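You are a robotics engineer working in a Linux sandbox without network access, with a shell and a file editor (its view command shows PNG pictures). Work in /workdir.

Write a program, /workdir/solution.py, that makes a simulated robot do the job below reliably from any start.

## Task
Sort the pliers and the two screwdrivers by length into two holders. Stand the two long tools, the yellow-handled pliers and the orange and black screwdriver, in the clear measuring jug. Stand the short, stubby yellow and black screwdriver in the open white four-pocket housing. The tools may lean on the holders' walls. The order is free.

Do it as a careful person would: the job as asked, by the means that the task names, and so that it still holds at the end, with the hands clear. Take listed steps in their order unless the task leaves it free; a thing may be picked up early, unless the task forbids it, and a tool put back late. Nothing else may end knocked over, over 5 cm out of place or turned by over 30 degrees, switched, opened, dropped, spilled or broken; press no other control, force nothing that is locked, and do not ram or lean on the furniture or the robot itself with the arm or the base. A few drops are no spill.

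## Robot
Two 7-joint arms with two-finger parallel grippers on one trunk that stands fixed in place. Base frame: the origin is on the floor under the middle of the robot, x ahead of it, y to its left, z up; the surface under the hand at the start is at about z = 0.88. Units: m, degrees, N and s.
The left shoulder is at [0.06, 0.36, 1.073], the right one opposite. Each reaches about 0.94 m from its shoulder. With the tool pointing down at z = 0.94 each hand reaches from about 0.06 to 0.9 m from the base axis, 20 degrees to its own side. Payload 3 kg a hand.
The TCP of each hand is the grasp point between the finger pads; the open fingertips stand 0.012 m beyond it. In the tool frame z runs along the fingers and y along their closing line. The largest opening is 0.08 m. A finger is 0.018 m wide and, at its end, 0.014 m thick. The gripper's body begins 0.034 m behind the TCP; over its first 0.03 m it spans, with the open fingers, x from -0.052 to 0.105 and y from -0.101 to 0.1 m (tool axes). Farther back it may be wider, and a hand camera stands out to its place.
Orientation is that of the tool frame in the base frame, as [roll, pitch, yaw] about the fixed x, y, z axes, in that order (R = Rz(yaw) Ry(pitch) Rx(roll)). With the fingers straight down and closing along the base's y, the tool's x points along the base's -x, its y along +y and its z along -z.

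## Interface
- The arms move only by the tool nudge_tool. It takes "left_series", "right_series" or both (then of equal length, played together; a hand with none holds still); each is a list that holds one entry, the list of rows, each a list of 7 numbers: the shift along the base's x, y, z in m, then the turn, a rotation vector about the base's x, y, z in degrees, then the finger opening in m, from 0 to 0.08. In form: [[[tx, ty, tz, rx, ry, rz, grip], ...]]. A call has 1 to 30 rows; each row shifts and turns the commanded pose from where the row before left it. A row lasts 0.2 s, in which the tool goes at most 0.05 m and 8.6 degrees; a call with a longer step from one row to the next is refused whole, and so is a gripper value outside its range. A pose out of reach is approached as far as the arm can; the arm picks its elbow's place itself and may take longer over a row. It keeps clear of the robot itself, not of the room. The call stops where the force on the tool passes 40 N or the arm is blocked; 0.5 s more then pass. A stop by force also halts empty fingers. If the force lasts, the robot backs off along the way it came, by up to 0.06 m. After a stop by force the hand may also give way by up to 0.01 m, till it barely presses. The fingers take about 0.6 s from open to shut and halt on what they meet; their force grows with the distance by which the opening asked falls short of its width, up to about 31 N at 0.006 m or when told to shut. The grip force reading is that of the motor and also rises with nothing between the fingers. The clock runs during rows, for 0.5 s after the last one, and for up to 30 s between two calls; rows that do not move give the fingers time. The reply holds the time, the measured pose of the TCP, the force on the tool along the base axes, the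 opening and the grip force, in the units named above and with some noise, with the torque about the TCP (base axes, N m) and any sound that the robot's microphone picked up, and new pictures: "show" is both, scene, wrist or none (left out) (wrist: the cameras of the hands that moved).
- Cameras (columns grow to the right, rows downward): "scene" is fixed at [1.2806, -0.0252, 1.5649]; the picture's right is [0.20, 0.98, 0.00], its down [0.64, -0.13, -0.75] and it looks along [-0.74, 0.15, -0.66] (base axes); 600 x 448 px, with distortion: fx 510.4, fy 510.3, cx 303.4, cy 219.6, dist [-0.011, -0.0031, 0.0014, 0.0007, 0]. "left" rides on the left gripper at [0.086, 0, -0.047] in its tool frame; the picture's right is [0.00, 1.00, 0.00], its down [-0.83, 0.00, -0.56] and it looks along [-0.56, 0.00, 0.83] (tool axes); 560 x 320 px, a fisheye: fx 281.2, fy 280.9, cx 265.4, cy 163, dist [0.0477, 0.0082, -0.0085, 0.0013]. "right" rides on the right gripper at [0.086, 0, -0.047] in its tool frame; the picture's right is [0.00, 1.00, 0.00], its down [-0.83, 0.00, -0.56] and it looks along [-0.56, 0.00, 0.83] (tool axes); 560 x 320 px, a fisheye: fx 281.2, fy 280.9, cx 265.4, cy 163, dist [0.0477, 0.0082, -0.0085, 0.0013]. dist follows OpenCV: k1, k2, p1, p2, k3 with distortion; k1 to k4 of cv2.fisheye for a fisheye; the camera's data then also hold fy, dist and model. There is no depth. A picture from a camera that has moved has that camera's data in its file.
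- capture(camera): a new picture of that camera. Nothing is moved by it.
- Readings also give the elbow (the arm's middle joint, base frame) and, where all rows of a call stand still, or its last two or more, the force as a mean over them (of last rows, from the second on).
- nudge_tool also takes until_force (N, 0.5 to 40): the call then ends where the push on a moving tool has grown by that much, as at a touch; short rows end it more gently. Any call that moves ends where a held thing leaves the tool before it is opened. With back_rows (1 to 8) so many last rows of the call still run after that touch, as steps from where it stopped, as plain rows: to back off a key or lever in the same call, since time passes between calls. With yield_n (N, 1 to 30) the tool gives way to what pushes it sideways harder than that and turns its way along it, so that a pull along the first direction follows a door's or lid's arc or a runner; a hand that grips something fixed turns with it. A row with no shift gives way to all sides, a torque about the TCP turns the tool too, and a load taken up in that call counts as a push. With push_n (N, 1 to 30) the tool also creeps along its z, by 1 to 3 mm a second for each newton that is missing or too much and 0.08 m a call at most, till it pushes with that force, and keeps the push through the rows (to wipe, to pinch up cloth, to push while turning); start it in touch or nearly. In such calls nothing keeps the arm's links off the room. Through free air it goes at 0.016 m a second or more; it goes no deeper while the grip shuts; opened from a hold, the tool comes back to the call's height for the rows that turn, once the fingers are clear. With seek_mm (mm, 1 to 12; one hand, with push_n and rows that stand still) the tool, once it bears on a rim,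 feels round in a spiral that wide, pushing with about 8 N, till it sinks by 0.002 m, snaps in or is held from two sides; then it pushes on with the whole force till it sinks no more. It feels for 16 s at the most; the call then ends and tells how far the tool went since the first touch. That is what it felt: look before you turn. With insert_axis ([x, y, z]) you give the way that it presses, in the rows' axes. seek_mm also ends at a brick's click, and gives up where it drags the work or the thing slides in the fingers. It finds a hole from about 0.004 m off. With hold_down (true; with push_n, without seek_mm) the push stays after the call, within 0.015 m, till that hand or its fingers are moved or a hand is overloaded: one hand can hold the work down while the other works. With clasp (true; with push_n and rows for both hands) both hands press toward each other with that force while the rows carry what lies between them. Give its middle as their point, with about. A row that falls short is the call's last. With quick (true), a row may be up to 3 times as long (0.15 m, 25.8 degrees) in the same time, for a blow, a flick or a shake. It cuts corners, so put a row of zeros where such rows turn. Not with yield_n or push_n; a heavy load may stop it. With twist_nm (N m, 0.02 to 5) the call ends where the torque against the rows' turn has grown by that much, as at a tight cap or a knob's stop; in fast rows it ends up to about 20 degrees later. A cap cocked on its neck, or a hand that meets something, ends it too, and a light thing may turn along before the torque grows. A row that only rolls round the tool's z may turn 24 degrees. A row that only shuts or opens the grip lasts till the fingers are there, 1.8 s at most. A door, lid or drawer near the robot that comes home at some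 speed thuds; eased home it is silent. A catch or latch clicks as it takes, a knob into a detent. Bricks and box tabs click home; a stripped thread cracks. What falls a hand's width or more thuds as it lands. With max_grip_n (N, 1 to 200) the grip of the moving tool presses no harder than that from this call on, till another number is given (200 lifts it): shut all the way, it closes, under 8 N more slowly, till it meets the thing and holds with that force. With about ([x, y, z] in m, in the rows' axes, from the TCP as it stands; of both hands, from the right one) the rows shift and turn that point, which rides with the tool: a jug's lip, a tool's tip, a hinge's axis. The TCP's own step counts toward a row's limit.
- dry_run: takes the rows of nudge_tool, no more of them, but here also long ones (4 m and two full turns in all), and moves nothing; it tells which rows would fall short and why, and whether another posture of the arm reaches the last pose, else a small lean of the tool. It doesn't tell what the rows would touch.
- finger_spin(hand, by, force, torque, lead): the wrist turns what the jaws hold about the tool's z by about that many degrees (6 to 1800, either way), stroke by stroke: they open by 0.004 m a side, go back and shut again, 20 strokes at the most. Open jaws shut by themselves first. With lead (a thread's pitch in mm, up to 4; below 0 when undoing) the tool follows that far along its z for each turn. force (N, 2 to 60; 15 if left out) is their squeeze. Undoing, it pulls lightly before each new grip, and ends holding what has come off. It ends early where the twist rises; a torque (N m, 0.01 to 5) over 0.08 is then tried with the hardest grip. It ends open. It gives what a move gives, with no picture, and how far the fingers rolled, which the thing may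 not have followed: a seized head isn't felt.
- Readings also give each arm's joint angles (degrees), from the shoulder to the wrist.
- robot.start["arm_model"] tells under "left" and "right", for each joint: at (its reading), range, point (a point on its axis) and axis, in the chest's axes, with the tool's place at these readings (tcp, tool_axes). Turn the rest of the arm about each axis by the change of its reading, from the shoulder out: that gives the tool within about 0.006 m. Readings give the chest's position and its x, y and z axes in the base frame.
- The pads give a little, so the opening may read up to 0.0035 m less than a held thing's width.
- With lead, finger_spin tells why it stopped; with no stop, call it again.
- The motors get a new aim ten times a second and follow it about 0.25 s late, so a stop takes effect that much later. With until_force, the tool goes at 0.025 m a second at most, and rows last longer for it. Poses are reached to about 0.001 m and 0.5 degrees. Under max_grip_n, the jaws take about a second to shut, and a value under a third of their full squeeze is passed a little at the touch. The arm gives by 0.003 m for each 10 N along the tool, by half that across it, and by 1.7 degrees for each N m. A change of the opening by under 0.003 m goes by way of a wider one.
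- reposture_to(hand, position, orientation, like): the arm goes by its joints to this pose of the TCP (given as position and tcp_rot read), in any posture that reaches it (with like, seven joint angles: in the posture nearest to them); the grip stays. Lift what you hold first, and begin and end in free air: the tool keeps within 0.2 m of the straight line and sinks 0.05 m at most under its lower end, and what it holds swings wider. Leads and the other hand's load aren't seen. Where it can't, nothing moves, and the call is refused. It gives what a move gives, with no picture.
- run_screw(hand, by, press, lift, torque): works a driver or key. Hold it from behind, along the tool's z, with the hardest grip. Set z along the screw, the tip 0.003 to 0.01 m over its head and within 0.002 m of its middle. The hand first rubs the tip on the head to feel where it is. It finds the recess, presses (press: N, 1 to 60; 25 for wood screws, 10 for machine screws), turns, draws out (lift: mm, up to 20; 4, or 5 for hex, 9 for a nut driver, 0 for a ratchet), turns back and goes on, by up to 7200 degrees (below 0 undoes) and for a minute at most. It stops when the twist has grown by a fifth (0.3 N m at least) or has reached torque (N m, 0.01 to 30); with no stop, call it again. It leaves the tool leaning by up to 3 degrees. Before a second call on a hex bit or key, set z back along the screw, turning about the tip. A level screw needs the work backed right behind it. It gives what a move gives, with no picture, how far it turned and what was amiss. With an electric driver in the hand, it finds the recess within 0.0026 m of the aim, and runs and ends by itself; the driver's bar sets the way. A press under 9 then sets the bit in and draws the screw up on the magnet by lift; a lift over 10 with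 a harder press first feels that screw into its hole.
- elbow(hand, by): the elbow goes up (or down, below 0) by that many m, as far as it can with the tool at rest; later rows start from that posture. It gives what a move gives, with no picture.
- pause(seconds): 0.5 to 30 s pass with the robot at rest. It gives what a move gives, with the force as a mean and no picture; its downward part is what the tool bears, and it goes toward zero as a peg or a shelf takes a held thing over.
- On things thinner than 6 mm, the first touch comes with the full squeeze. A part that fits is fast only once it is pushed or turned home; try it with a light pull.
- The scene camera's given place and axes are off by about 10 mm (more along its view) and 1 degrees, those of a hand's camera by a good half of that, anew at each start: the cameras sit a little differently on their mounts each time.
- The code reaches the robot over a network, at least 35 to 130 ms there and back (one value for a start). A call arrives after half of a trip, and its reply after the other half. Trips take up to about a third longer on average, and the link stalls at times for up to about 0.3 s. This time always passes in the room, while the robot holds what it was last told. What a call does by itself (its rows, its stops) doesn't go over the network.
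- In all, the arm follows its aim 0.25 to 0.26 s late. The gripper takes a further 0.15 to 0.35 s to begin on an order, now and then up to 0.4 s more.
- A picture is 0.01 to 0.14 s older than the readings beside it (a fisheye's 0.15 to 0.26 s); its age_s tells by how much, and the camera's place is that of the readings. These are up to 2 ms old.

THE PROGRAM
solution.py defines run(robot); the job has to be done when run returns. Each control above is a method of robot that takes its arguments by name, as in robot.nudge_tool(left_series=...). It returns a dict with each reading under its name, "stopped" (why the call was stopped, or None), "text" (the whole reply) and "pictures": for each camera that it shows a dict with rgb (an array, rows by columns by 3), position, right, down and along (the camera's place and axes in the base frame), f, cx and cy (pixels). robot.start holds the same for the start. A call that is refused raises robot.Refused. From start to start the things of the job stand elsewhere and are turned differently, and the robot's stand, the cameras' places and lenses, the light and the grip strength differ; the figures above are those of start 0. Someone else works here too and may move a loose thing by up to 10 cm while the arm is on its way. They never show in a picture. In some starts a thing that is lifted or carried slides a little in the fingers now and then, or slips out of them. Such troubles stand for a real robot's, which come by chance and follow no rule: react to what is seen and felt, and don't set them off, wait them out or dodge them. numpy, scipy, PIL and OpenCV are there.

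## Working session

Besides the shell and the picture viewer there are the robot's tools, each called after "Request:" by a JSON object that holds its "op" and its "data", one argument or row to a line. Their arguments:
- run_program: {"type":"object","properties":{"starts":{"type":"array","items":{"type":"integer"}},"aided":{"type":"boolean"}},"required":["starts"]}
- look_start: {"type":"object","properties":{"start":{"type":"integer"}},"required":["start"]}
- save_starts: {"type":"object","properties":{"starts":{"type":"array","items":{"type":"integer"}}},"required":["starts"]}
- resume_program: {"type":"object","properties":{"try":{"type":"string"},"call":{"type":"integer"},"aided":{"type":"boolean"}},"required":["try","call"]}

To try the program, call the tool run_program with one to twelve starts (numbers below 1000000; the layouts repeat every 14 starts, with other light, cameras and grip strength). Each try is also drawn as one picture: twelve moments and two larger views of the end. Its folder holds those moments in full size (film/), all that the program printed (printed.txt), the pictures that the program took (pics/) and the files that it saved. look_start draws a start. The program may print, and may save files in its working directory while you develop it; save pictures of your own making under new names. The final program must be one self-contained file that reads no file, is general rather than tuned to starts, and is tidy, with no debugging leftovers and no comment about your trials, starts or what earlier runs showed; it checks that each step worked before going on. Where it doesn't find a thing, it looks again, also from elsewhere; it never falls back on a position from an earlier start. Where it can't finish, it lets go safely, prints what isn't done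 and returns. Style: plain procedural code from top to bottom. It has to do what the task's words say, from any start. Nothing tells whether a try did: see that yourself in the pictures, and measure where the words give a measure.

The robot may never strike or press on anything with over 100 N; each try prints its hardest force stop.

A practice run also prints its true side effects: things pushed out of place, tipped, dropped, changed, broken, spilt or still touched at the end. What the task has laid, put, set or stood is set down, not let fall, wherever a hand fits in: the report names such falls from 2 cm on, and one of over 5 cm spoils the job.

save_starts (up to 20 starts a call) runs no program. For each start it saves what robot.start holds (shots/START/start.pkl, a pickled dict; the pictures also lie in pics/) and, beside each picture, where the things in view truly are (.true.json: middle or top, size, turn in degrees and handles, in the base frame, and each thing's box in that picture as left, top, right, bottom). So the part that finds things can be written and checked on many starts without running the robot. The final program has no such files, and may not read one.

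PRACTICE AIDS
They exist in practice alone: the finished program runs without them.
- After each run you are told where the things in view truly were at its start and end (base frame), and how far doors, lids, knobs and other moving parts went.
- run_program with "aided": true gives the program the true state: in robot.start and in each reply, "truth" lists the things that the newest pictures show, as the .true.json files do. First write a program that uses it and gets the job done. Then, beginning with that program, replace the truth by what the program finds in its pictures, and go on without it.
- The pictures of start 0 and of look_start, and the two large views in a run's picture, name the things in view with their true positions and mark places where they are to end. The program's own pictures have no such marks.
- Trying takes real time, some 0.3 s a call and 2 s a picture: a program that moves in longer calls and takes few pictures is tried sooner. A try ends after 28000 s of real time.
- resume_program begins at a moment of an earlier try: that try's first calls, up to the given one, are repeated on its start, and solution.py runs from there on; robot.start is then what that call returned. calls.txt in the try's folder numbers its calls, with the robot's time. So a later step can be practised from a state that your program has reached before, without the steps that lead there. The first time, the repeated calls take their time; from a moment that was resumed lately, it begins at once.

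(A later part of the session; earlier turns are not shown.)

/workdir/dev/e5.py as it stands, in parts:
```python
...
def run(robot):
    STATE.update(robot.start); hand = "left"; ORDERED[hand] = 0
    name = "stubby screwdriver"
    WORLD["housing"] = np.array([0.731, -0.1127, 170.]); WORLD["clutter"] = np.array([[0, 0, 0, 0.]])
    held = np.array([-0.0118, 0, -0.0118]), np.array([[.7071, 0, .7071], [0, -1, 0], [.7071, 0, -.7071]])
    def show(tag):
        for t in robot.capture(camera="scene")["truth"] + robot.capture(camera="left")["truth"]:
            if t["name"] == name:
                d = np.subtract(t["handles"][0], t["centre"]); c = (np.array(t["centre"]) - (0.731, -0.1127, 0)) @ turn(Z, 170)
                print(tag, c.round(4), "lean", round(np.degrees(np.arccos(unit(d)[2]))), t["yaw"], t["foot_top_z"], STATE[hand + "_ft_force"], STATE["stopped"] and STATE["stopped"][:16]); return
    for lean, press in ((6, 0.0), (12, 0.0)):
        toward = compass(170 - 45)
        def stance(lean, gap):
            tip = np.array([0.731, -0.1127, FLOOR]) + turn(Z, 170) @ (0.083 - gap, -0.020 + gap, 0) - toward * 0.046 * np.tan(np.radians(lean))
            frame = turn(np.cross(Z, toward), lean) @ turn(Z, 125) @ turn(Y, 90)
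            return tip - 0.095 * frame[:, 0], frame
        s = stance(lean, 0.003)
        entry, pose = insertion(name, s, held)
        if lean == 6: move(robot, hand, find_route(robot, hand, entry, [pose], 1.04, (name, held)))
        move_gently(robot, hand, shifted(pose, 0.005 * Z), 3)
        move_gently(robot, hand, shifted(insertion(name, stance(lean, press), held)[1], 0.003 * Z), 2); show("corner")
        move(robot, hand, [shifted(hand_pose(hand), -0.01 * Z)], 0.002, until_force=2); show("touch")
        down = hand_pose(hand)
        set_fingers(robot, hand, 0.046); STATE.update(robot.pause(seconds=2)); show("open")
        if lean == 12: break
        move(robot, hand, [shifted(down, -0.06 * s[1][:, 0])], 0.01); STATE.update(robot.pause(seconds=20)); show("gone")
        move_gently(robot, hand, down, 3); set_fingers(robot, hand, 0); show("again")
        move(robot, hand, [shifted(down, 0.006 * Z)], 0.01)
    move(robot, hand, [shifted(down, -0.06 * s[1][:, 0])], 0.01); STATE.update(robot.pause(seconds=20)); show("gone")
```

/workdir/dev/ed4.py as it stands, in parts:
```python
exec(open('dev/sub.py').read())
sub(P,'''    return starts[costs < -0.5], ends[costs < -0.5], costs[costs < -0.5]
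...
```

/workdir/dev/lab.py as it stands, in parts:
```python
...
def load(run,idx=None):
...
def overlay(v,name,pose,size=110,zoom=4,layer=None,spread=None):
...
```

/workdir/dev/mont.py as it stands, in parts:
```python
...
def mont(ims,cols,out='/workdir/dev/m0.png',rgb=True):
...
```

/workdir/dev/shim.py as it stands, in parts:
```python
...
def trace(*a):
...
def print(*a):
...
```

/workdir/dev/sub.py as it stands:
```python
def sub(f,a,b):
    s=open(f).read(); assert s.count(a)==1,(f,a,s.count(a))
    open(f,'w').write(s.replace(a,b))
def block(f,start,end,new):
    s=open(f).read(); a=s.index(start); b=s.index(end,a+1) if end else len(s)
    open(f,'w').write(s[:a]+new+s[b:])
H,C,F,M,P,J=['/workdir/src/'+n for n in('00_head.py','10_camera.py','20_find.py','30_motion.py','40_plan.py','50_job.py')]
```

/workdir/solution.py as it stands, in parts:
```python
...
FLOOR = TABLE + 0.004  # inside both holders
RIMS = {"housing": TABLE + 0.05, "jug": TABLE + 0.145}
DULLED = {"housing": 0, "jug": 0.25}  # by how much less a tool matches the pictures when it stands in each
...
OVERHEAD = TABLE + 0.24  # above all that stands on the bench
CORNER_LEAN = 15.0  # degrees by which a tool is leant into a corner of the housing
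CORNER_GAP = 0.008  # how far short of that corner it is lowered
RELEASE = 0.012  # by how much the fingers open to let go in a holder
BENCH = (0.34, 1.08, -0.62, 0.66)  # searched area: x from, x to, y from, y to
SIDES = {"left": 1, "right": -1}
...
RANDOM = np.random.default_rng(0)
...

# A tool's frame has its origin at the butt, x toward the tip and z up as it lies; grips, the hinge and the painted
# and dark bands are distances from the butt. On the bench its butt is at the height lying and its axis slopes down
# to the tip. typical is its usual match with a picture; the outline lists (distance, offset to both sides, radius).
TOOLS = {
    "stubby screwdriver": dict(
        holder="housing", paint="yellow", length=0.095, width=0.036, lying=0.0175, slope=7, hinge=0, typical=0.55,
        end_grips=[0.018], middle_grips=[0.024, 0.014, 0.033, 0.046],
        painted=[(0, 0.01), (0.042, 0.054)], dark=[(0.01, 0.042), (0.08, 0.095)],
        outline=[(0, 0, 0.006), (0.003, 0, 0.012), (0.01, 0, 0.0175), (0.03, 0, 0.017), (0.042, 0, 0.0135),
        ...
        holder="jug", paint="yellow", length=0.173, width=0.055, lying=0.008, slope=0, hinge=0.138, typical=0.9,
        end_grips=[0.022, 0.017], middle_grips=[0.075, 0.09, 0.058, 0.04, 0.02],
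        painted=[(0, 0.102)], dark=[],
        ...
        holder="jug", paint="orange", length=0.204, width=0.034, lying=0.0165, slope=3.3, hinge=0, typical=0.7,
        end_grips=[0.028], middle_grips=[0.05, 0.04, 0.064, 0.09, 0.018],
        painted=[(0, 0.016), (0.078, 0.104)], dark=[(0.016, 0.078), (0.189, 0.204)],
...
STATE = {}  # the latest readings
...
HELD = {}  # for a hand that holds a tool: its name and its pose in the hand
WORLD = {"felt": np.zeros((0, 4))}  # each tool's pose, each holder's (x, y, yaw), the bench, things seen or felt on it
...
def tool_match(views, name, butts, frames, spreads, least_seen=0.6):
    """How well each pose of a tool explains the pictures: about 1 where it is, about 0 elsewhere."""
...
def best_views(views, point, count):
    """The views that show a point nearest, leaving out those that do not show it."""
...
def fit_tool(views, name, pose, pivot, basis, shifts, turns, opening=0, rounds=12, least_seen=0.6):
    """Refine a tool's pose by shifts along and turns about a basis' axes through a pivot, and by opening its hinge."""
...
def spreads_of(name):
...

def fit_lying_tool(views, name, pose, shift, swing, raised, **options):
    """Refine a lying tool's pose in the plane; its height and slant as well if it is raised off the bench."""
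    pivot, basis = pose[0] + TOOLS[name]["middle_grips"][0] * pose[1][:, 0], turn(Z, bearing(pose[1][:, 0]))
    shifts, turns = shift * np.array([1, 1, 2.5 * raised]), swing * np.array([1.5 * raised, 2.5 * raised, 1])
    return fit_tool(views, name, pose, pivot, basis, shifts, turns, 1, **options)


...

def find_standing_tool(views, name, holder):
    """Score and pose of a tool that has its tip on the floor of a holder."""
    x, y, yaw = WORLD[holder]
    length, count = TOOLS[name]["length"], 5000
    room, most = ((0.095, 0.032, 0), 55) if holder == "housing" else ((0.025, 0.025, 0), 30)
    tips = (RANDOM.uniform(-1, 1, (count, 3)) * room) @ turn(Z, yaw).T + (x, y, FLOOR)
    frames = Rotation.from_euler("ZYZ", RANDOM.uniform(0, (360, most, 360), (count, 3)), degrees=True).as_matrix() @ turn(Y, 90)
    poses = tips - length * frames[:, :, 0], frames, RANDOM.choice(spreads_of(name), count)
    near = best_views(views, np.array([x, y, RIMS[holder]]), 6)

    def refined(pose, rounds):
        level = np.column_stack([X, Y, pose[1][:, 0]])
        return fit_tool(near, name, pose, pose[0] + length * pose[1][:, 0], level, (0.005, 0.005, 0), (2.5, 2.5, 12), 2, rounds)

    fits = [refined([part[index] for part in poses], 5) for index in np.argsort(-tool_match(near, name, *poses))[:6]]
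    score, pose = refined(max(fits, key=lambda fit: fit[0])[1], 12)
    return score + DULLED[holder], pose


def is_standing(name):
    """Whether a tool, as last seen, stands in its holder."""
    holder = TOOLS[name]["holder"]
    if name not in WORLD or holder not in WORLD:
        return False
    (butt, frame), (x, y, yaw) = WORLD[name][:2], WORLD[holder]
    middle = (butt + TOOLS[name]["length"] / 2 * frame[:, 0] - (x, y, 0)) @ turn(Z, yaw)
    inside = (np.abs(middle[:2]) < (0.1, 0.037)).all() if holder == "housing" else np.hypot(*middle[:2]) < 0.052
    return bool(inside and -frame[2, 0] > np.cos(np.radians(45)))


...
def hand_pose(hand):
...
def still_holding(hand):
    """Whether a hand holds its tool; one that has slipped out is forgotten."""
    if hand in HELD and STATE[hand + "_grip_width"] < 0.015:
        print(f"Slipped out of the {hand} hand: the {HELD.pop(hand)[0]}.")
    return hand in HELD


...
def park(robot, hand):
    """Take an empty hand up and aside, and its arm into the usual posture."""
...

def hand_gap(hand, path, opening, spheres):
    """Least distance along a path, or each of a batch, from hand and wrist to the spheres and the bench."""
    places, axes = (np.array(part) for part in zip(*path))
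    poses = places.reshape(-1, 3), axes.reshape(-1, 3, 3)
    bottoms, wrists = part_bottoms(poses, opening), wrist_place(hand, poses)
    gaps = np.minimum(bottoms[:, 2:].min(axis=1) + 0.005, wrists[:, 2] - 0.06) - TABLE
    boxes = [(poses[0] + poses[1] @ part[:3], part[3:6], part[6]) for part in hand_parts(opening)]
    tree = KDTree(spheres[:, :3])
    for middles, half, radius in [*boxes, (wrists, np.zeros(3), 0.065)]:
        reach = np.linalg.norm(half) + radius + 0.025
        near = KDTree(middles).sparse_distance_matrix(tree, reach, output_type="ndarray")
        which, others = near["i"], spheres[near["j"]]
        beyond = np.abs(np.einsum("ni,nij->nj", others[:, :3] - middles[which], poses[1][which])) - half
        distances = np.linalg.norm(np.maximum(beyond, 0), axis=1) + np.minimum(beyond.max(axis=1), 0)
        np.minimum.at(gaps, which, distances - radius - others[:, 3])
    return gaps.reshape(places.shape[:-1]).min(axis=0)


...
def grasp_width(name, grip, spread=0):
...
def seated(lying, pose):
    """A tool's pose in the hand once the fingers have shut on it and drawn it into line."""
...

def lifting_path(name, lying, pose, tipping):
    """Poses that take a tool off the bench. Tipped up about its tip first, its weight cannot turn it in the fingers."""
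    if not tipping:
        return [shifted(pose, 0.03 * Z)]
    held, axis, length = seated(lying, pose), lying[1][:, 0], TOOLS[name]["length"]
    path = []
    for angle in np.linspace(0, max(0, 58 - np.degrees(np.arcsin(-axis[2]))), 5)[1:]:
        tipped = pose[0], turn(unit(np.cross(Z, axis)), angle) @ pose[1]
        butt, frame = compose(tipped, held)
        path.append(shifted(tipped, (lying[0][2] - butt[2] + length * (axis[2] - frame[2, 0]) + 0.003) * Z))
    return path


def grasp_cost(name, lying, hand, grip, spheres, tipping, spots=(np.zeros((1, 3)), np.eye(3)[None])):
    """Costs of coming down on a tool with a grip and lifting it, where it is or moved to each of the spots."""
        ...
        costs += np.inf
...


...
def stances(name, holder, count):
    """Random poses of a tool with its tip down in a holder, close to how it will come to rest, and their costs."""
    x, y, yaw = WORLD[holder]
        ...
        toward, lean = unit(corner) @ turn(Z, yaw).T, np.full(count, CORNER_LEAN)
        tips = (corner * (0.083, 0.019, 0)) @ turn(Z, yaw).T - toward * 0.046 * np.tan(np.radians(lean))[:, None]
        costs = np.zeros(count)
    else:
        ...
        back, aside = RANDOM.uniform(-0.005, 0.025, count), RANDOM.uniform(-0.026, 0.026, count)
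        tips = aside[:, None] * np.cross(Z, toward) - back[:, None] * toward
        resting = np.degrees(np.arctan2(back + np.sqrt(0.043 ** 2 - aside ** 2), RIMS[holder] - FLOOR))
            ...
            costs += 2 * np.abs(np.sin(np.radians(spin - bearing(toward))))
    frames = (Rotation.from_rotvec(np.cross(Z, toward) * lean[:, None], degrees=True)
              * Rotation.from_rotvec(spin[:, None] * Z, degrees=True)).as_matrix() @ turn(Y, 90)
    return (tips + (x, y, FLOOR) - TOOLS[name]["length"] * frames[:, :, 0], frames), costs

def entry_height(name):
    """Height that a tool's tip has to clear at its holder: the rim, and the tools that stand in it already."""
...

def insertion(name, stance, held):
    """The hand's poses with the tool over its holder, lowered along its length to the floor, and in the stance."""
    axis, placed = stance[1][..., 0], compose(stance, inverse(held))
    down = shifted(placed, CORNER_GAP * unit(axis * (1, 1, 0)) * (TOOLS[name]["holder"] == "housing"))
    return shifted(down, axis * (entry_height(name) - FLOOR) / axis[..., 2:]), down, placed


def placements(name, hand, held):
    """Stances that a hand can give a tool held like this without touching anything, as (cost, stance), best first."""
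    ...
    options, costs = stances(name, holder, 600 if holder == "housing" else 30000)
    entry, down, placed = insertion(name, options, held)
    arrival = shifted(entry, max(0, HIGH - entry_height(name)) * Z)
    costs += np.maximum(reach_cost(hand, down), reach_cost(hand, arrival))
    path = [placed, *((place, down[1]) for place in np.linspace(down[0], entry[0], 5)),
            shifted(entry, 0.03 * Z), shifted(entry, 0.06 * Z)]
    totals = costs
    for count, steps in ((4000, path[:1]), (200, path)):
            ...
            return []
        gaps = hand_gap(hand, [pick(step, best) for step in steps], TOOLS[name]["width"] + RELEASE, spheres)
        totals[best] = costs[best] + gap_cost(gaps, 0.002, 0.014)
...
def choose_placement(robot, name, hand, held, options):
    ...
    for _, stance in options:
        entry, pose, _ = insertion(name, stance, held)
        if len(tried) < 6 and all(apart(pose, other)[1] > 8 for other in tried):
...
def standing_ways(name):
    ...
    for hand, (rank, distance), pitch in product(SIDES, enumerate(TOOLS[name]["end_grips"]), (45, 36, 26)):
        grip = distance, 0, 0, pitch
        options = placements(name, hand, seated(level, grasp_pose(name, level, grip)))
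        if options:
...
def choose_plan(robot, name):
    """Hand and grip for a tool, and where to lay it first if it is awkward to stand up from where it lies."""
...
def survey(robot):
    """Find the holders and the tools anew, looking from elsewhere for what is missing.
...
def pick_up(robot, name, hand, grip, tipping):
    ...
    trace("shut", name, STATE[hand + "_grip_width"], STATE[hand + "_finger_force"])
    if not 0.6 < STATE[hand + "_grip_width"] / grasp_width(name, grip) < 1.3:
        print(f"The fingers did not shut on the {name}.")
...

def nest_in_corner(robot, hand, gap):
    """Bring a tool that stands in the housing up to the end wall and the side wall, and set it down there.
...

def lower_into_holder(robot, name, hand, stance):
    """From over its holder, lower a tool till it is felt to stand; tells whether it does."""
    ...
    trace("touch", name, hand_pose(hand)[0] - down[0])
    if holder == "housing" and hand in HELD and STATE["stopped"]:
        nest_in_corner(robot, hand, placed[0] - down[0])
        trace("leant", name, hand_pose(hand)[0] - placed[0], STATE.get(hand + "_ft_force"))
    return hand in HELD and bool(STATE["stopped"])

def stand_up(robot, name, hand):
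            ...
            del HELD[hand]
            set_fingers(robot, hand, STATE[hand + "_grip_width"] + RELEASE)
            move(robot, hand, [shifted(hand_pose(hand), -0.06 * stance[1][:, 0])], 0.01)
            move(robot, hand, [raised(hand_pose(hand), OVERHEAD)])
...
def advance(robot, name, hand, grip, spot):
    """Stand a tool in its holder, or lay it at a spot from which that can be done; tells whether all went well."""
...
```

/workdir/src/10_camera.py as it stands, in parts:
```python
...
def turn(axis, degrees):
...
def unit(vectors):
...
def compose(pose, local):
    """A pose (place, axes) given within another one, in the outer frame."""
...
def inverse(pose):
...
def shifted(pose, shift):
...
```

View /workdir/start0/pics/000_scene.png

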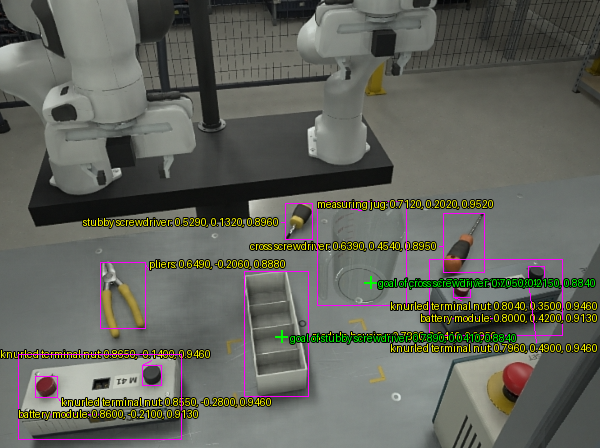

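```bash
cd /workdir; python3 -c "
import json
d=json.load(open('start0/pics/000_scene.true.json')) if __import__('os').path.exists('start0/pics/000_scene.true.json') else None
import glob
f=sorted(glob.glob('shots/*/pics/*scene.true.json'))[0] if d is None else None
d=d or json.load(open(f))
for t in (d if isinstance(d,list) else d.get('things',d)):
    if 'stubby' in json.dumps(t) or 'housing' in json.dumps(t): print(t)
"; cat dev/shim.py; cat dev/lab.py; cat dev/mont.py; grep -n "def \|^[A-Z]" src/10_camera.py
```

```text
{'name': 'stubby screwdriver', 'centre': [0.529, 0.132, 0.896], 'size': [0.095, 0.036, 0.033], 'yaw': -35.0, 'tilt': 0, 'foot_top_z': [0.88, 0.913], 'handles': [[0.508, 0.147, 0.896]], 'box': [285, 203, 312, 239]}
{'name': 'housing', 'top': [0.789, 0.041, 0.884], 'size': [0.194, 0.068], 'yaw': 178.0}
{'name': 'module housing', 'centre': [0.789, 0.041, 0.905], 'size': [0.2, 0.074, 0.05], 'yaw': 178.0, 'tilt': 0, 'foot_top_z': [0.88, 0.93], 'box': [244, 271, 308, 396]}


# ---- development logger (not part of the final program)
import pickle as _pk, time as _tm, traceback as _tb
_LOG, _TXT, _TRUTH = [], [], {}
_NAMES = {"cross screwdriver": "long screwdriver"}
np.set_printoptions(precision=4, suppress=True, linewidth=200)
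def _fmt(v):
    if isinstance(v, tuple) and len(v) in (2, 3) and getattr(v[1], "shape", None) == (3, 3):
        return f"[{v[0][0]:.4f} {v[0][1]:.4f} {v[0][2]:.4f} yaw {bearing(v[1][:, 0]):.1f} inc {np.degrees(np.arcsin(-v[1][2, 0])):.1f}" + (f" sp {v[2]:.1f}]" if len(v) > 2 and v[2] else "]")
    if isinstance(v, (float, np.floating)): return f"{v:.4g}"
    if isinstance(v, (tuple, list)): return "(" + " ".join(_fmt(x) for x in v) + ")"
    return str(v)
def trace(*a):
    line = f"{STATE.get('time_s', 0):6.1f} c{_N[0]} p{len(_LOG)} " + " ".join(_fmt(v) for v in a)
    t = _TRUTH.get(a[1]) if len(a) > 1 and isinstance(a[1], str) else None
    if t and a[0] in ("survey", "confirm", "held", "standing", "holder"):
        if "top" in t: line += f"  T{t['top'][:2]} {t['yaw']}"
        elif len(a) > 3 and isinstance(a[3], tuple):
            mid = a[3][0] + a[3][1][:, 0] * TOOLS[a[1]]["length"] / 2
            line += f"  dT{np.round((mid - t['centre']) * 1000).astype(int)}"
            if a[0] == "held": line += f" dE{np.round((a[4][0] + a[4][1][:, 0] * TOOLS[a[1]]['length'] / 2 - t['centre']) * 1000).astype(int)}"
            if a[0] in ("held", "standing") and t.get("handles"): line += f" Tinc {np.degrees(np.arcsin(unit(np.subtract(t['handles'][0], t['centre']))[2])):.0f}"
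    _TXT.append(line)
_N = [0]
_print = print
def print(*a):
    trace("PRINT", " ".join(map(str, a))); _print(*a)
def _small(p): return dict(p, rgb=cv2.imencode(".jpg", p["rgb"], [cv2.IMWRITE_JPEG_QUALITY, 97, cv2.IMWRITE_JPEG_SAMPLING_FACTOR, cv2.IMWRITE_JPEG_SAMPLING_FACTOR_444])[1])
class _Spy:
    def __init__(s, r): s.r, s.start, s.Refused = r, r.start, r.Refused
    def __getattr__(s, k):
        def call(**kw):
            _N[0] += 1
            try: reply = getattr(s.r, k)(**kw)
            except s.r.Refused as e:
                trace("REFUSED", k, str(e)[:200]); raise
            for t in reply.get("truth") or []: _TRUTH[_NAMES.get(t["name"], t["name"])] = t
            if k == "capture":
                _LOG.append(dict(cam=kw["camera"], pic=_small(reply["pictures"][kw["camera"]]), truth=reply.get("truth"), tag="", world=dict(WORLD), held=dict(HELD),
                                 state={a: b for a, b in STATE.items() if a not in ("pictures", "text", "truth", "arm_model")}))
            elif k == "dry_run":
                if "every row" not in reply["text"]: trace("dry", reply["text"][:150])
            else:
                extra = [l[:100] for l in reply["text"].split("\n") if l and "joints allow" not in l and not l.startswith(("left_", "right_", "chest", "time"))]
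                if extra or k != "nudge_tool": trace("reply", k, *extra)
            return reply
        return call
_run, _move = run, move
def move(robot, hand, path, *a, **kw):
    ok = _move(robot, hand, path, *a, **kw)
    if not ok and not STATE["stopped"]: trace("SHORT", hand, apart(hand_pose(hand), path[-1]), STATE[hand + "_joint angles"])
    return ok
def run(robot):
    t0 = _tm.time()
    try: _run(_Spy(robot))
    except Exception:
        _TXT.append(_tb.format_exc()); _print(_tb.format_exc()[-600:])
    trace("end", _tm.time() - t0)
    open("trace.txt", "w").write("\n".join(_TXT) + "\n")
    _pk.dump(_LOG, open("log.pkl", "wb")); _pk.dump(MOUNT, open("mount.pkl", "wb"))
import glob,pickle,sys,time,json,os
import numpy as np,cv2
sys.path.insert(0,'/workdir/dev')
from mont import mont
np.set_printoptions(precision=4,suppress=True,linewidth=170)
for f in sorted(glob.glob('/workdir/src/*.py')): exec(compile(open(f).read(),f,'exec'))
def trace(*a): pass
def load(run,idx=None):
    L=pickle.load(open(f'/workdir/runs/{run}/log.pkl','rb'))
    for k in MOUNT: MOUNT[k]=np.zeros(6)
    for f in (f'/workdir/dev/mount_{run}.pkl',f'/workdir/runs/{run}/mount.pkl'):
        if os.path.exists(f): MOUNT.update(pickle.load(open(f,'rb')))
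    V=[];T={}
    for k,e in enumerate(L):
        if idx is not None and k not in idx: continue
        hands=[]
        if e['pic']['rgb'].ndim<3: e['pic']['rgb']=cv2.imdecode(e['pic']['rgb'],1)
        if 'state' in e:
            STATE.update(e['state']);hands=[(hand_pose(h),STATE[h+'_grip_width']) for h in SIDES]
        v=make_view(e['pic'],e['cam'],hands);v.update({a:e.get(a) for a in('tag','truth','state','world','held')});V.append(v)
        for t in e['truth'] or []:
            n={'cross screwdriver':'long screwdriver'}.get(t['name'],t['name'])
            if n in('battery module','knurled terminal nut'): n+=str(round(t['centre'][1],1))
            T.setdefault(n,t)
    return V,T
RUNS=[f'007_start{s}' for s in range(20,32)]
def overlay(v,name,pose,size=110,zoom=4,layer=None,spread=None):
    tool=TOOLS[name];c,r,lv=tool_stations(tool,0.002);c=c+lv*spread_of(pose);P=pose[0]+c@pose[1].T
    eye=camera_pose(v)[0];ac=unit(np.cross(pose[1][:,0],eye-P));tw=np.cross(ac,pose[1][:,0])
    pts=np.vstack([P+ac*r[:,None],P-ac*r[:,None]])
    marks=[pose[0]+s*pose[1][:,0]+np.interp(s,c[:len(c)//(2 if name=='pliers' else 1),0],r[:len(c)//(2 if name=='pliers' else 1)])*(np.cos(a)*tw[0]+np.sin(a)*ac[0]) for b in tool['painted']+tool['dark'] for s in b for a in np.linspace(-1.5,1.5,9)]
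    u,w=project(v,pts);cu,cw=np.median(u),np.median(w)
    M=np.array([[zoom,0,zoom*(size/2-cu)],[0,zoom,zoom*(size/2-cw)]],float)
    src=v['rgb'] if layer is None else (np.dstack([v[tool['paint']],v['dark'],1-v['clear']])*255).astype(np.uint8)
    im=cv2.warpAffine(np.ascontiguousarray(src),M,(int(size*zoom),)*2,flags=cv2.INTER_CUBIC)
    if layer is None: im=(255*(im/255.)**0.7).astype(np.uint8)
    for Q,col in((pts,(0,255,255)),(np.array(marks),(255,0,255))):
        for a,b in zip(*project(v,Q)):
            if abs(a)<1e4 and abs(b)<1e4: cv2.circle(im,(int(M[0,0]*a+M[0,2]),int(M[1,1]*b+M[1,2])),1,col,-1)
    return im
import pickle,sys,cv2,numpy as np
def mont(ims,cols,out='/workdir/dev/m0.png',rgb=True):
    h=max(i.shape[0] for i in ims);w=max(i.shape[1] for i in ims)
    M=np.zeros((h*((len(ims)+cols-1)//cols),w*cols,3),np.uint8)
    for k,i in enumerate(ims):
        if i.ndim==2: i=np.dstack([i]*3)
        M[k//cols*h:k//cols*h+i.shape[0],k%cols*w:k%cols*w+i.shape[1]]=i
    cv2.imwrite(out,M[:,:,::-1] if rgb else M)
if __name__=='__main__':
    L=pickle.load(open(sys.argv[1]+'/log.pkl','rb'))
    idx=[int(a) for a in sys.argv[3:]] or range(len(L))
    ims=[]
    for k in idx:
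        im=L[k]['pic']['rgb']; im=cv2.imdecode(im,1) if im.ndim<3 else np.ascontiguousarray(im).copy()
        cv2.putText(im,f"{k} {L[k]['tag']}",(4,14),0,0.5,(0,255,255),1);ims.append(im)
    mont(ims,int(sys.argv[2]))
5:def turn(axis, degrees):
9:def unit(vectors):
13:def compass(degrees):
17:def bearing(vectors):
21:def wrap(degrees):
25:def ramp(values, zero, one):
29:def around(point, reach):
33:def compose(pose, local):
38:def inverse(pose):
42:def shifted(pose, shift):
46:def pick(poses, which):
51:def cheapest(costs, count):
56:def apart(pose, other):
61:def hand_parts(opening):
71:def camera_pose(view):
78:def project(view, points):
99:def sample(image, pixels):
103:def level_grid(area, height, step):
109:def hide(view, points):
115:def make_view(picture, camera, hands):
136:def calibrate(views):
165:    def misses(mounts):
```

```bash
cd /workdir; rm -rf dev/src_ctx6; cp -r src dev/src_ctx6; sed -n 28,70p src/10_camera.py; cat > dev/ed1.py <<'EOF'
exec(open('dev/sub.py').read())
sub(H,'''CORNER_LEAN = 15.0  # degrees by which a tool is leant into a corner of the housing
CORNER_GAP = 0.008  # how far short of that corner it is lowered
RELEASE = 0.012  # by how much the fingers open to let go in a holder
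''','''CORNER_LEAN = 11.0  # degrees by which a tool is leant toward a corner of the housing
RELEASE = {"housing": 0.03, "jug": 0.012}  # by how much the fingers open to let go in each
''')
sub(H,'''# A tool's frame has its origin at the butt, x toward the tip and z up as it lies; grips, the hinge and the painted
# and dark bands are distances from the butt.''','''# A tool's frame has its origin at the butt, x toward the tip and z up as it lies; grips, the hinge, the painted and
# dark bands and the foot (the end that it is stood on) are distances from the butt.''')
sub(H,'''end_grips=[0.018], middle_grips=[0.024''','''foot=0, end_grips=[0.074], middle_grips=[0.024''')
sub(H,'''end_grips=[0.022, 0.017],''','''foot=0.173, end_grips=[0.022, 0.017],''')
sub(H,'''end_grips=[0.028],''','''foot=0.204, end_grips=[0.028],''')
sub(F,'''def fit_lying_tool(''','''def foot_of(name, pose):
    """Where the end is that a tool is stood on, and the direction from there along the tool."""
    foot, axis = TOOLS[name]["foot"], pose[1][..., 0]
    return pose[0] + foot * axis, -axis if foot else axis


def standing_poses(name, feet, turns):
    """Poses of a tool with its foot at these places, turned from upright by these rotations."""
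    frames = turns.as_matrix() @ turn(Y, 90 if TOOLS[name]["foot"] else -90)
    return feet - TOOLS[name]["foot"] * frames[:, :, 0], frames


def fit_lying_tool(''')
block(F,'def find_standing_tool(','def is_standing(','''def find_standing_tool(views, name, holder):
    """Score and pose of a tool that has its foot on the floor of a holder."""
    (x, y, yaw), count = WORLD[holder], 5000
    room, most = ((0.095, 0.032, 0), 55) if holder == "housing" else ((0.025, 0.025, 0), 30)
    feet = (RANDOM.uniform(-1, 1, (count, 3)) * room) @ turn(Z, yaw).T + (x, y, FLOOR)
    turns = Rotation.from_euler("ZYZ", RANDOM.uniform(0, (360, most, 360), (count, 3)), degrees=True)
    poses = *standing_poses(name, feet, turns), RANDOM.choice(spreads_of(name), count)
    near = best_views(views, np.array([x, y, RIMS[holder]]), 6)

    def refined(pose, rounds):
        level = np.column_stack([X, Y, pose[1][:, 0]])
        return fit_tool(near, name, pose, foot_of(name, pose)[0], level, (0.005, 0.005, 0), (2.5, 2.5, 12), 2, rounds)

    fits = [refined([part[index] for part in poses], 5) for index in np.argsort(-tool_match(near, name, *poses))[:6]]
    score, pose = refined(max(fits, key=lambda fit: fit[0])[1], 12)
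    return score + DULLED[holder], pose


''')
sub(F,'''-frame[2, 0] > np.cos''','''abs(frame[2, 0]) > np.cos''')
block(P,'def lifting_path(','def grasp_cost(','''def lifting_path(name, lying, pose, tipping):
    """Poses that take a tool off the bench. Tipped up about its foot first, it cannot turn in the fingers."""
    if not tipping:
        return [shifted(pose, 0.03 * Z)]
    held, (foot, upward), path = seated(lying, pose), foot_of(name, lying), []
    for angle in np.linspace(0, max(0, 58 - np.degrees(np.arcsin(upward[2]))), 5)[1:]:
        tipped = pose[0], turn(unit(np.cross(upward, Z)), angle) @ pose[1]
        path.append(shifted(tipped, (foot[2] - foot_of(name, compose(tipped, held))[0][2] + 0.003) * Z))
    return path


''')
sub(P,'''Random poses of a tool with its tip down in a holder''','''Random poses of a tool with its foot down in a holder''')
sub(P,'''tips = (corner * (0.083, 0.019, 0)) @ turn(Z, yaw).T - toward * 0.046 * np.tan(np.radians(lean))[:, None]''','''feet = (corner * (0.0765, 0.0135, 0)) @ turn(Z, yaw).T - toward * 0.03 * np.sin(np.radians(CORNER_LEAN))''')
sub(P,'''tips = aside[:, None]''','''feet = aside[:, None]''')
sub(P,'''    frames = (Rotation.from_rotvec(np.cross(Z, toward) * lean[:, None], degrees=True)
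              * Rotation.from_rotvec(spin[:, None] * Z, degrees=True)).as_matrix() @ turn(Y, 90)
    return (tips + (x, y, FLOOR) - TOOLS[name]["length"] * frames[:, :, 0], frames), costs''','''    turns = (Rotation.from_rotvec(np.cross(Z, toward) * lean[:, None], degrees=True)
             * Rotation.from_rotvec(spin[:, None] * Z, degrees=True))
    return standing_poses(name, feet + (x, y, FLOOR), turns), costs''')
block(P,'def insertion(','def placements(','''def insertion(name, stance, held):
    """The hand's poses with the tool over its holder and in the stance; into the jug it goes along its length."""
    down = compose(stance, inverse(held))
    way = foot_of(name, stance)[1] if TOOLS[name]["holder"] == "jug" else Z
    return shifted(down, way * (entry_height(name) - FLOOR) / way[..., 2:]), down


''')
sub(P,'''entry, down, placed = insertion(name, options, held)''','''entry, down = insertion(name, options, held)''')
sub(P,'''    path = [placed, *((place, down[1]) for place in np.linspace(down[0], entry[0], 5)),
            shifted(entry, 0.03 * Z), shifted(entry, 0.06 * Z)]
    totals = costs''','''    path = [(place, down[1]) for place in np.linspace(down[0], entry[0], 5)]
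    path += [shifted(entry, 0.03 * Z), shifted(entry, 0.06 * Z)]
    totals, opening = costs, grasp_width(name, TOOLS[name]["end_grips"]) + RELEASE[holder]''')
sub(P,'''TOOLS[name]["width"] + RELEASE, spheres)''','''opening, spheres)''')
sub(P,'''entry, pose, _ = insertion''','''entry, pose = insertion''')
sub(P,'''        grip = distance, 0, 0, pitch
''','''        grip = distance, 0 if TOOLS[name]["foot"] else 180, 0, pitch
''')
block(J,'def nest_in_corner(','def lower_into_holder(','')
sub(J,'''entry, down, placed = insertion''','''entry, down = insertion''')
sub(J,'''    if holder == "housing" and hand in HELD and STATE["stopped"]:
        nest_in_corner(robot, hand, placed[0] - down[0])
        trace("leant", name, hand_pose(hand)[0] - placed[0], STATE.get(hand + "_ft_force"))
''','')
sub(J,'''STATE[hand + "_grip_width"] + RELEASE)''','''STATE[hand + "_grip_width"] + RELEASE[holder])''')
sub(J,'''-0.06 * stance[1][:, 0])''','''0.06 * foot_of(name, stance)[1])''')
sub(J,'''if not 0.6 < STATE[hand + "_grip_width"] / grasp_width(name, grip) < 1.3:''','''if not 0.6 < (STATE[hand + "_grip_width"] + 0.002) / grasp_width(name, grip) < 1.4:''')
sub(M,'''STATE[hand + "_grip_width"] < 0.015:''','''STATE[hand + "_grip_width"] < 0.001:''')
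EOF
python3 dev/ed1.py; cat > dev/e12.py <<'EOF'

_full = _run
def _run(robot):
    STATE.update(robot.start); name = "stubby screwdriver"
    survey(robot)
    for _ in range(5):
        plan = choose_plan(robot, name); trace("way", name, plan)
        done = plan and advance(robot, name, *plan)
        if is_standing(name): break
        for hand in SIDES: park(robot, hand)
        if not done: survey(robot)
    x, y, yaw = WORLD["housing"]
    for k in range(4):
        t = {t["name"]: t for t in robot.capture(camera="scene")["truth"]}.get(name)
        if t: print(np.round((np.array(t["centre"]) - (x, y, 0)) @ turn(Z, yaw) * 1000), t["foot_top_z"], np.round((np.array(t["handles"][0]) - t["centre"]) @ turn(Z, yaw) * 1000))
        for _ in range(3): robot.pause(seconds=30)
EOF
cat src/*.py dev/shim.py dev/e12.py > solution.py; python3 -c "import ast;ast.parse(open('solution.py').read())"
```

```text
def around(point, reach):
    return point[0] - reach, point[0] + reach, point[1] - reach, point[1] + reach


def compose(pose, local):
    """A pose (place, axes) given within another one, in the outer frame."""
    return pose[0] + pose[1] @ local[0], pose[1] @ local[1]


def inverse(pose):
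    return -pose[1].T @ pose[0], pose[1].T


def shifted(pose, shift):
    return pose[0] + shift, pose[1]


def pick(poses, which):
    """One or some of a batch of poses."""
    return poses[0][which], poses[1][which]


def cheapest(costs, count):
    """Indices of the lowest finite costs, in order."""
    return np.argsort(costs)[:min(count, np.isfinite(costs).sum())]


def apart(pose, other):
    """Distance and angle between two poses."""
    return np.linalg.norm(pose[0] - other[0]), np.degrees(Rotation.from_matrix(pose[1] @ other[1].T).magnitude())


def hand_parts(opening):
    """The hand in its tool frame as rounded boxes (middle, half sizes, radius); the first two are the pads."""
    pads = [(0, side * (opening / 2 + 0.007), -0.002, 0.009, 0.007, 0.014, 0) for side in (1, -1)]
    knuckles = [(0, side * (opening / 2 + 0.016), -0.029, 0.0105, 0.012, 0.012, 0) for side in (1, -1)]
    body = [(0, 0, -0.05, 0.018, 0.097, 0.012, 0.004), (0, 0, -0.076, 0.021, 0.091, 0.016, 0.01),
            (-0.041, 0, -0.07, 0.011, 0.016, 0.023, 0), (0, 0, -0.18, 0, 0, 0.07, 0.048)]
    camera = [(0.0925, 0, -0.07, 0, 0.008, 0, 0.021), (0.055, 0, -0.09, 0.03, 0.015, 0.01, 0)]
    return np.array(pads + knuckles + body + camera)
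```

Request:
{"op": "run_program", "data": {
  "starts": [112,116],
  "aided": true
}}

```text
start 112: the program ran to its end; ended at 477 s after 82 calls; force stops 0; side effects: none; picture: runs/037_start112/film.png
truly, at the start (base frame, m): pliers middle [0.649, -0.206, 0.888], turned -163.0 degrees; jug top [0.705, 0.215, 0.884], turned -63.0 degrees; cross screwdriver middle [0.639, 0.454, 0.895], turned 136.0 degrees; stubby screwdriver middle [0.529, 0.132, 0.896], turned -35.0 degrees; housing top [0.789, 0.041, 0.884], turned 178.0 degrees; knurled terminal nut middle [0.855, -0.28, 0.946], turned -94.0 degrees; knurled terminal nut middle [0.865, -0.14, 0.946], turned -94.0 degrees; battery module middle [0.86, -0.21, 0.913], turned -94.0 degrees; measuring jug middle [0.712, 0.202, 0.952], turned -63.0 degrees; sponge middle [0.8, -0.425, 0.896]; module housing middle [0.789, 0.041, 0.905], turned 178.0 degrees; knurled terminal nut middle [0.804, 0.35, 0.946], turned -87.0 degrees; knurled terminal nut middle [0.796, 0.49, 0.946], turned -87.0 degrees; battery module middle [0.8, 0.42, 0.913], turned -87.0 degrees
truly, at the end (base frame, m): pliers middle [0.649, -0.206, 0.888], turned -163.0 degrees; jug top [0.705, 0.215, 0.884], turned -63.0 degrees; cross screwdriver middle [0.639, 0.454, 0.895], turned 136.0 degrees; stubby screwdriver middle [0.707, 0.048, 0.93], turned -146.0 degrees; housing top [0.789, 0.041, 0.884], turned 178.0 degrees; measuring jug middle [0.712, 0.202, 0.952], turned -63.0 degrees; knurled terminal nut middle [0.804, 0.35, 0.946], turned -87.0 degrees; module housing middle [0.789, 0.041, 0.905], turned 178.0 degrees; emergency stop button middle [1.04, 0.28, 1.07], slid to 0.0 (shut 0.0, open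 0.008); reset button middle [1.018, 0.337, 1.044], slid to -0.0 (shut 0.0, open 0.003); battery module middle [0.8, 0.42, 0.913], turned -87.0 degrees; test button middle [0.976, 0.257, 0.93], slid to -0.0 (shut 0.0, open 0.003); probe switch middle [0.97, 0.315, 0.93], turned to 0.0 degrees (shut 0.0, open 90.0); knurled terminal nut middle [0.796, 0.49, 0.946], turned -87.0 degrees; test range dial middle [0.97, 0.395, 0.93], turned to 0.0 degrees (shut 0.0, open 90.0); knurled terminal nut middle [0.865, -0.14, 0.946], turned -94.0 degrees
truly, parts that move: emergency stop button slides from 0 (shut) to 8 (open) mm: 0 at the start, 0 to 0 on the way, 0 at the end; reset button slides from 0 (shut) to 3 (open) mm: -0 at the start, -0 to -0 on the way, -0 at the end; test button slides from 0 (shut) to 3 (open) mm: -0 at the start, -0 to -0 on the way, -0 at the end; probe switch turns from 0 (shut) to 90 (open) degrees: 0 at the start, 0 to 0 on the way, 0 at the end; test range dial turns from 0 (shut) to 90 (open) degrees: 0 at the start, 0 to 0 on the way, 0 at the end; tester power switch turns from 0 (shut) to 90 (open) degrees: 90 at the start, 90 to 90 on the way, 90 at the end
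[ 82.  -4. 930.] [0.879, 0.982] [ -5.  -4. -25.]
[ 82.  -4. 930.] [0.879, 0.982] [ -5.  -4. -25.]
[ 82.  -4. 930.] [0.879, 0.982] [ -5.  -4. -25.]
[ 82.  -4. 930.] [0.879, 0.982] [ -5.  -4. -25.]

start 116: the program ran to its end; ended at 488 s after 91 calls; force stops 0; side effects: none; picture: runs/037_start116/film.png
truly, at the start (base frame, m): pliers middle [0.618, -0.169, 0.888], turned 90.0 degrees; jug top [0.765, 0.124, 0.884], turned 42.0 degrees; cross screwdriver middle [0.577, 0.367, 0.895], turned -24.0 degrees; stubby screwdriver middle [0.566, 0.041, 0.896], turned 176.0 degrees; housing top [0.735, -0.104, 0.884], turned -72.0 degrees; measuring jug middle [0.776, 0.134, 0.952], turned 42.0 degrees; knurled terminal nut middle [0.804, 0.35, 0.946], turned -87.0 degrees; battery module middle [0.8, 0.42, 0.913], turned -87.0 degrees; module housing middle [0.735, -0.104, 0.905], turned -72.0 degrees; knurled terminal nut middle [0.796, 0.49, 0.946], turned -87.0 degrees; knurled terminal nut middle [0.855, -0.279, 0.946], turned -94.0 degrees; knurled terminal nut middle [0.865, -0.14, 0.946], turned -94.0 degrees; battery module middle [0.86, -0.21, 0.913], turned -94.0 degrees; probe switch middle [0.97, 0.315, 0.93], turned to 0.0 degrees (shut 0.0, open 90.0); test button middle [0.976, 0.257, 0.93], slid to -0.0 (shut 0.0, open 0.003); sponge middle [0.8, -0.425, 0.896]
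truly, at the end (base frame, m): pliers middle [0.618, -0.169, 0.888], turned 90.0 degrees; jug top [0.765, 0.124, 0.884], turned 42.0 degrees; cross screwdriver middle [0.577, 0.367, 0.895], turned -24.0 degrees; stubby screwdriver middle [0.741, -0.186, 0.931], turned -121.0 degrees; housing top [0.734, -0.104, 0.884], turned -73.0 degrees; knurled terminal nut middle [0.865, -0.14, 0.946], turned -94.0 degrees; knurled terminal nut middle [0.855, -0.279, 0.946], turned -94.0 degrees; measuring jug middle [0.776, 0.134, 0.952], turned 42.0 degrees; module housing middle [0.734, -0.104, 0.905], turned -73.0 degrees; battery module middle [0.86, -0.21, 0.913], turned -94.0 degrees; sponge middle [0.8, -0.425, 0.896]; module carrier middle [1.05, -0.279, 0.903], turned 90.0 degrees; knurled terminal nut middle [0.804, 0.35, 0.946], turned -87.0 degrees
truly, parts that move: probe switch turns from 0 (shut) to 90 (open) degrees: 0 at the start, 0 to 0 on the way, 0 at the end; test button slides from 0 (shut) to 3 (open) mm: -0 at the start, -0 to -0 on the way, -0 at the end; reset button slides from 0 (shut) to 3 (open) mm: -0 at the start, -0 to -0 on the way, -0 at the end; emergency stop button slides from 0 (shut) to 8 (open) mm: 0 at the start, 0 to 0 on the way, 0 at the end; test range dial turns from 0 (shut) to 90 (open) degrees: 0 at the start, 0 to 0 on the way, 0 at the end; tester power switch turns from 0 (shut) to 90 (open) degrees: 90 at the start, 90 to 90 on the way, 90 at the end; right clamp arm turns from 0 (shut) to 85 (open) degrees: 0 at the start, 0 to 0 on the way, 0 at the end; test probe slides from 0 (shut) to 35 (open) mm: -0 at the start, -0 to -0 on the way, -0 at the end
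Shifted in the fingers: the stubby screwdriver.
[-82.  19. 931.] [0.881, 0.98] [  2.  -3. -26.]
[-82.  19. 931.] [0.881, 0.98] [  2.  -3. -26.]
[-82.  19. 931.] [0.881, 0.98] [  2.  -3. -26.]
[-82.  19. 931.] [0.881, 0.98] [  2.  -3. -26.]
```

```bash
cd /workdir; for s in 112 116; do tail -n +6 runs/037_start$s/trace.txt | grep -v "reply pause" | cut -c1-220; done; cat > dev/v1.py <<'EOF'
exec(open('dev/lab.py').read())
ims=[]
for run in sys.argv[1:]:
    V,T=load(run,range(13,60))
    for v in V:
        if v['held'] and v['camera']!='scene' if 'camera' in v else v['held']:
            (hand,(name,held)),=v['held'].items(); STATE.update(v['state'])
            ims.append(overlay(v,name,compose(hand_pose(hand),held),size=130 if v['f']>400 else 150,zoom=2.0 if v['f']<400 else 2.3))
mont(ims[:18],6)
EOF
python3 dev/v1.py 037_start112 037_start116
```

```text
  53.8 c35 p13 ways stubby screwdriver ((0.5 r 0.074 45) (0.9 r 0.074 36) (1.1 l 0.074 45) (1.8 r 0.074 26))
  53.8 c37 p13 way stubby screwdriver (right (0.074 180 0 45) None)
  74.7 c41 p14 confirm stubby screwdriver 1.793 [0.4900 0.1593 0.8975 yaw -35.9 inc 7.0] 0.001065 1.187  dT[-1  0 -4]
  80.2 c44 p15 confirm stubby screwdriver 1.246 [0.4885 0.1606 0.8975 yaw -35.4 inc 7.0] 0.002039 0.5402  dT[-2  1 -4]
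  82.1 c45 p15 shut stubby screwdriver 0.0056 27.9
  86.1 c47 p15 stance stubby screwdriver right [0.7169 0.0535 0.8840 yaw 132.7 inc -79.0] (282.5 5.589 -42.71) 25
  93.1 c50 p15 watch 0.3 95
  97.0 c54 p18 held stubby screwdriver 0.9625 [0.7159 0.0582 0.9427 yaw 156.3 inc -82.8] [0.7169 0.0526 0.9446 yaw 133.0 inc -78.6] 0.804 0.001798 5.567  dT[-1  6 -1] dE[-1  4  0] Tinc -83
  97.0 c54 p18 holder housing 0.2556 [  0.7885   0.0424 177.2212] 0.001331  T[0.789, 0.041] 178.0
 101.3 c56 p18 lowered stubby screwdriver [0.0004 0.0001 0.0081] False
 101.3 c59 p21 holder housing 0.2212 [  0.7888   0.0426 176.683 ] 0.00144  T[0.789, 0.041] 178.0
 101.3 c60 p21 reply nudge_tool stopped in row 6 (right hand): the force on the tool changed by as much as was asked; the commanded 
 103.5 c60 p21 touch stubby screwdriver [-0.0002 -0.      0.0007]
 109.0 c66 p24 standing stubby screwdriver 0.5079 [0.7154 0.0530 0.8840 yaw -171.0 inc -77.3] True  dT[-2  3  0] Tinc -76
 109.0 c67 p25 PRINT [ 82.  -4. 930.] [0.879, 0.982] [ -5.  -4. -25.]
 109.0 c71 p26 PRINT [ 82.  -4. 930.] [0.879, 0.982] [ -5.  -4. -25.]
 109.0 c75 p27 PRINT [ 82.  -4. 930.] [0.879, 0.982] [ -5.  -4. -25.]
 109.0 c79 p28 PRINT [ 82.  -4. 930.] [0.879, 0.982] [ -5.  -4. -25.]
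 109.0 c82 p28 end 425.8
  53.6 c35 p13 ways stubby screwdriver ((0.1 r 0.074 45) (0.4 l 0.074 45) (0.5 r 0.074 36) (0.7 l 0.074 36))
  53.6 c37 p13 way stubby screwdriver (right (0.074 180 0 45) None)
  76.1 c41 p14 confirm stubby screwdriver 1.736 [0.6129 0.0362 0.8975 yaw 175.2 inc 7.0] 0.00251 0.3926  dT[ 0 -1 -4]
  81.6 c44 p15 confirm stubby screwdriver 1.145 [0.6139 0.0368 0.8975 yaw 175.2 inc 7.0] 0.001144 0.02972  dT[ 1  0 -4]
  83.5 c45 p15 shut stubby screwdriver 0.0054 38.2
  87.5 c47 p15 stance stubby screwdriver right [0.7203 -0.0302 0.8840 yaw 62.9 inc -79.0] (242.1 0.155 -40.7) 21
  93.3 c50 p15 watch 0.3 95
  97.5 c54 p18 held stubby screwdriver 0.8199 [0.7240 -0.0218 0.9443 yaw -116.3 inc -84.2] [0.7199 -0.0296 0.9447 yaw 61.5 inc -79.0] 0.681 0.005029 16.78  dT[0 0 1] dE[2 4 0] Tinc -87
  97.5 c54 p18 PRINT Shifted in the fingers: the stubby screwdriver.
 102.0 c57 p18 stance stubby screwdriver right [0.7468 -0.1740 0.8840 yaw -117.1 inc -79.0] (243.3 0.08858 -45.92) 10
 105.0 c59 p18 watch 0.3 135
 109.0 c63 p21 held stubby screwdriver 0.8543 [0.7467 -0.1759 0.9447 yaw -121.9 inc -85.2] [0.7474 -0.1746 0.9460 yaw -119.1 inc -79.1] 0.7267 0.003516 6.089  dT[2 3 0] dE[0 0 1] Tinc -88
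 109.0 c63 p21 holder housing 0.3471 [  0.7335  -0.1016 107.8163] 0.0005073  T[0.735, -0.104] -72.0
 113.2 c65 p21 lowered stubby screwdriver [0.0002 0.0004 0.0086] False
 113.2 c68 p24 holder housing 0.2719 [  0.7326  -0.1026 107.4434] 0.001073  T[0.734, -0.104] -73.0
 113.2 c69 p24 reply nudge_tool stopped in row 6 (right hand): the force on the tool changed by as much as was asked; the commanded 
 115.1 c69 p24 touch stubby screwdriver [ 0.0008 -0.0003  0.001 ]
 120.7 c75 p27 standing stubby screwdriver 0.9893 [0.7537 -0.1964 0.8840 yaw 127.7 inc -77.7] True  dT[ 7 -2 -1] Tinc -82
 120.7 c76 p28 PRINT [-82.  19. 931.] [0.881, 0.98] [  2.  -3. -26.]
 120.7 c80 p29 PRINT [-82.  19. 931.] [0.881, 0.98] [  2.  -3. -26.]
 120.7 c84 p30 PRINT [-82.  19. 931.] [0.881, 0.98] [  2.  -3. -26.]
 120.7 c88 p31 PRINT [-82.  19. 931.] [0.881, 0.98] [  2.  -3. -26.]
 120.7 c91 p31 end 444.3
```

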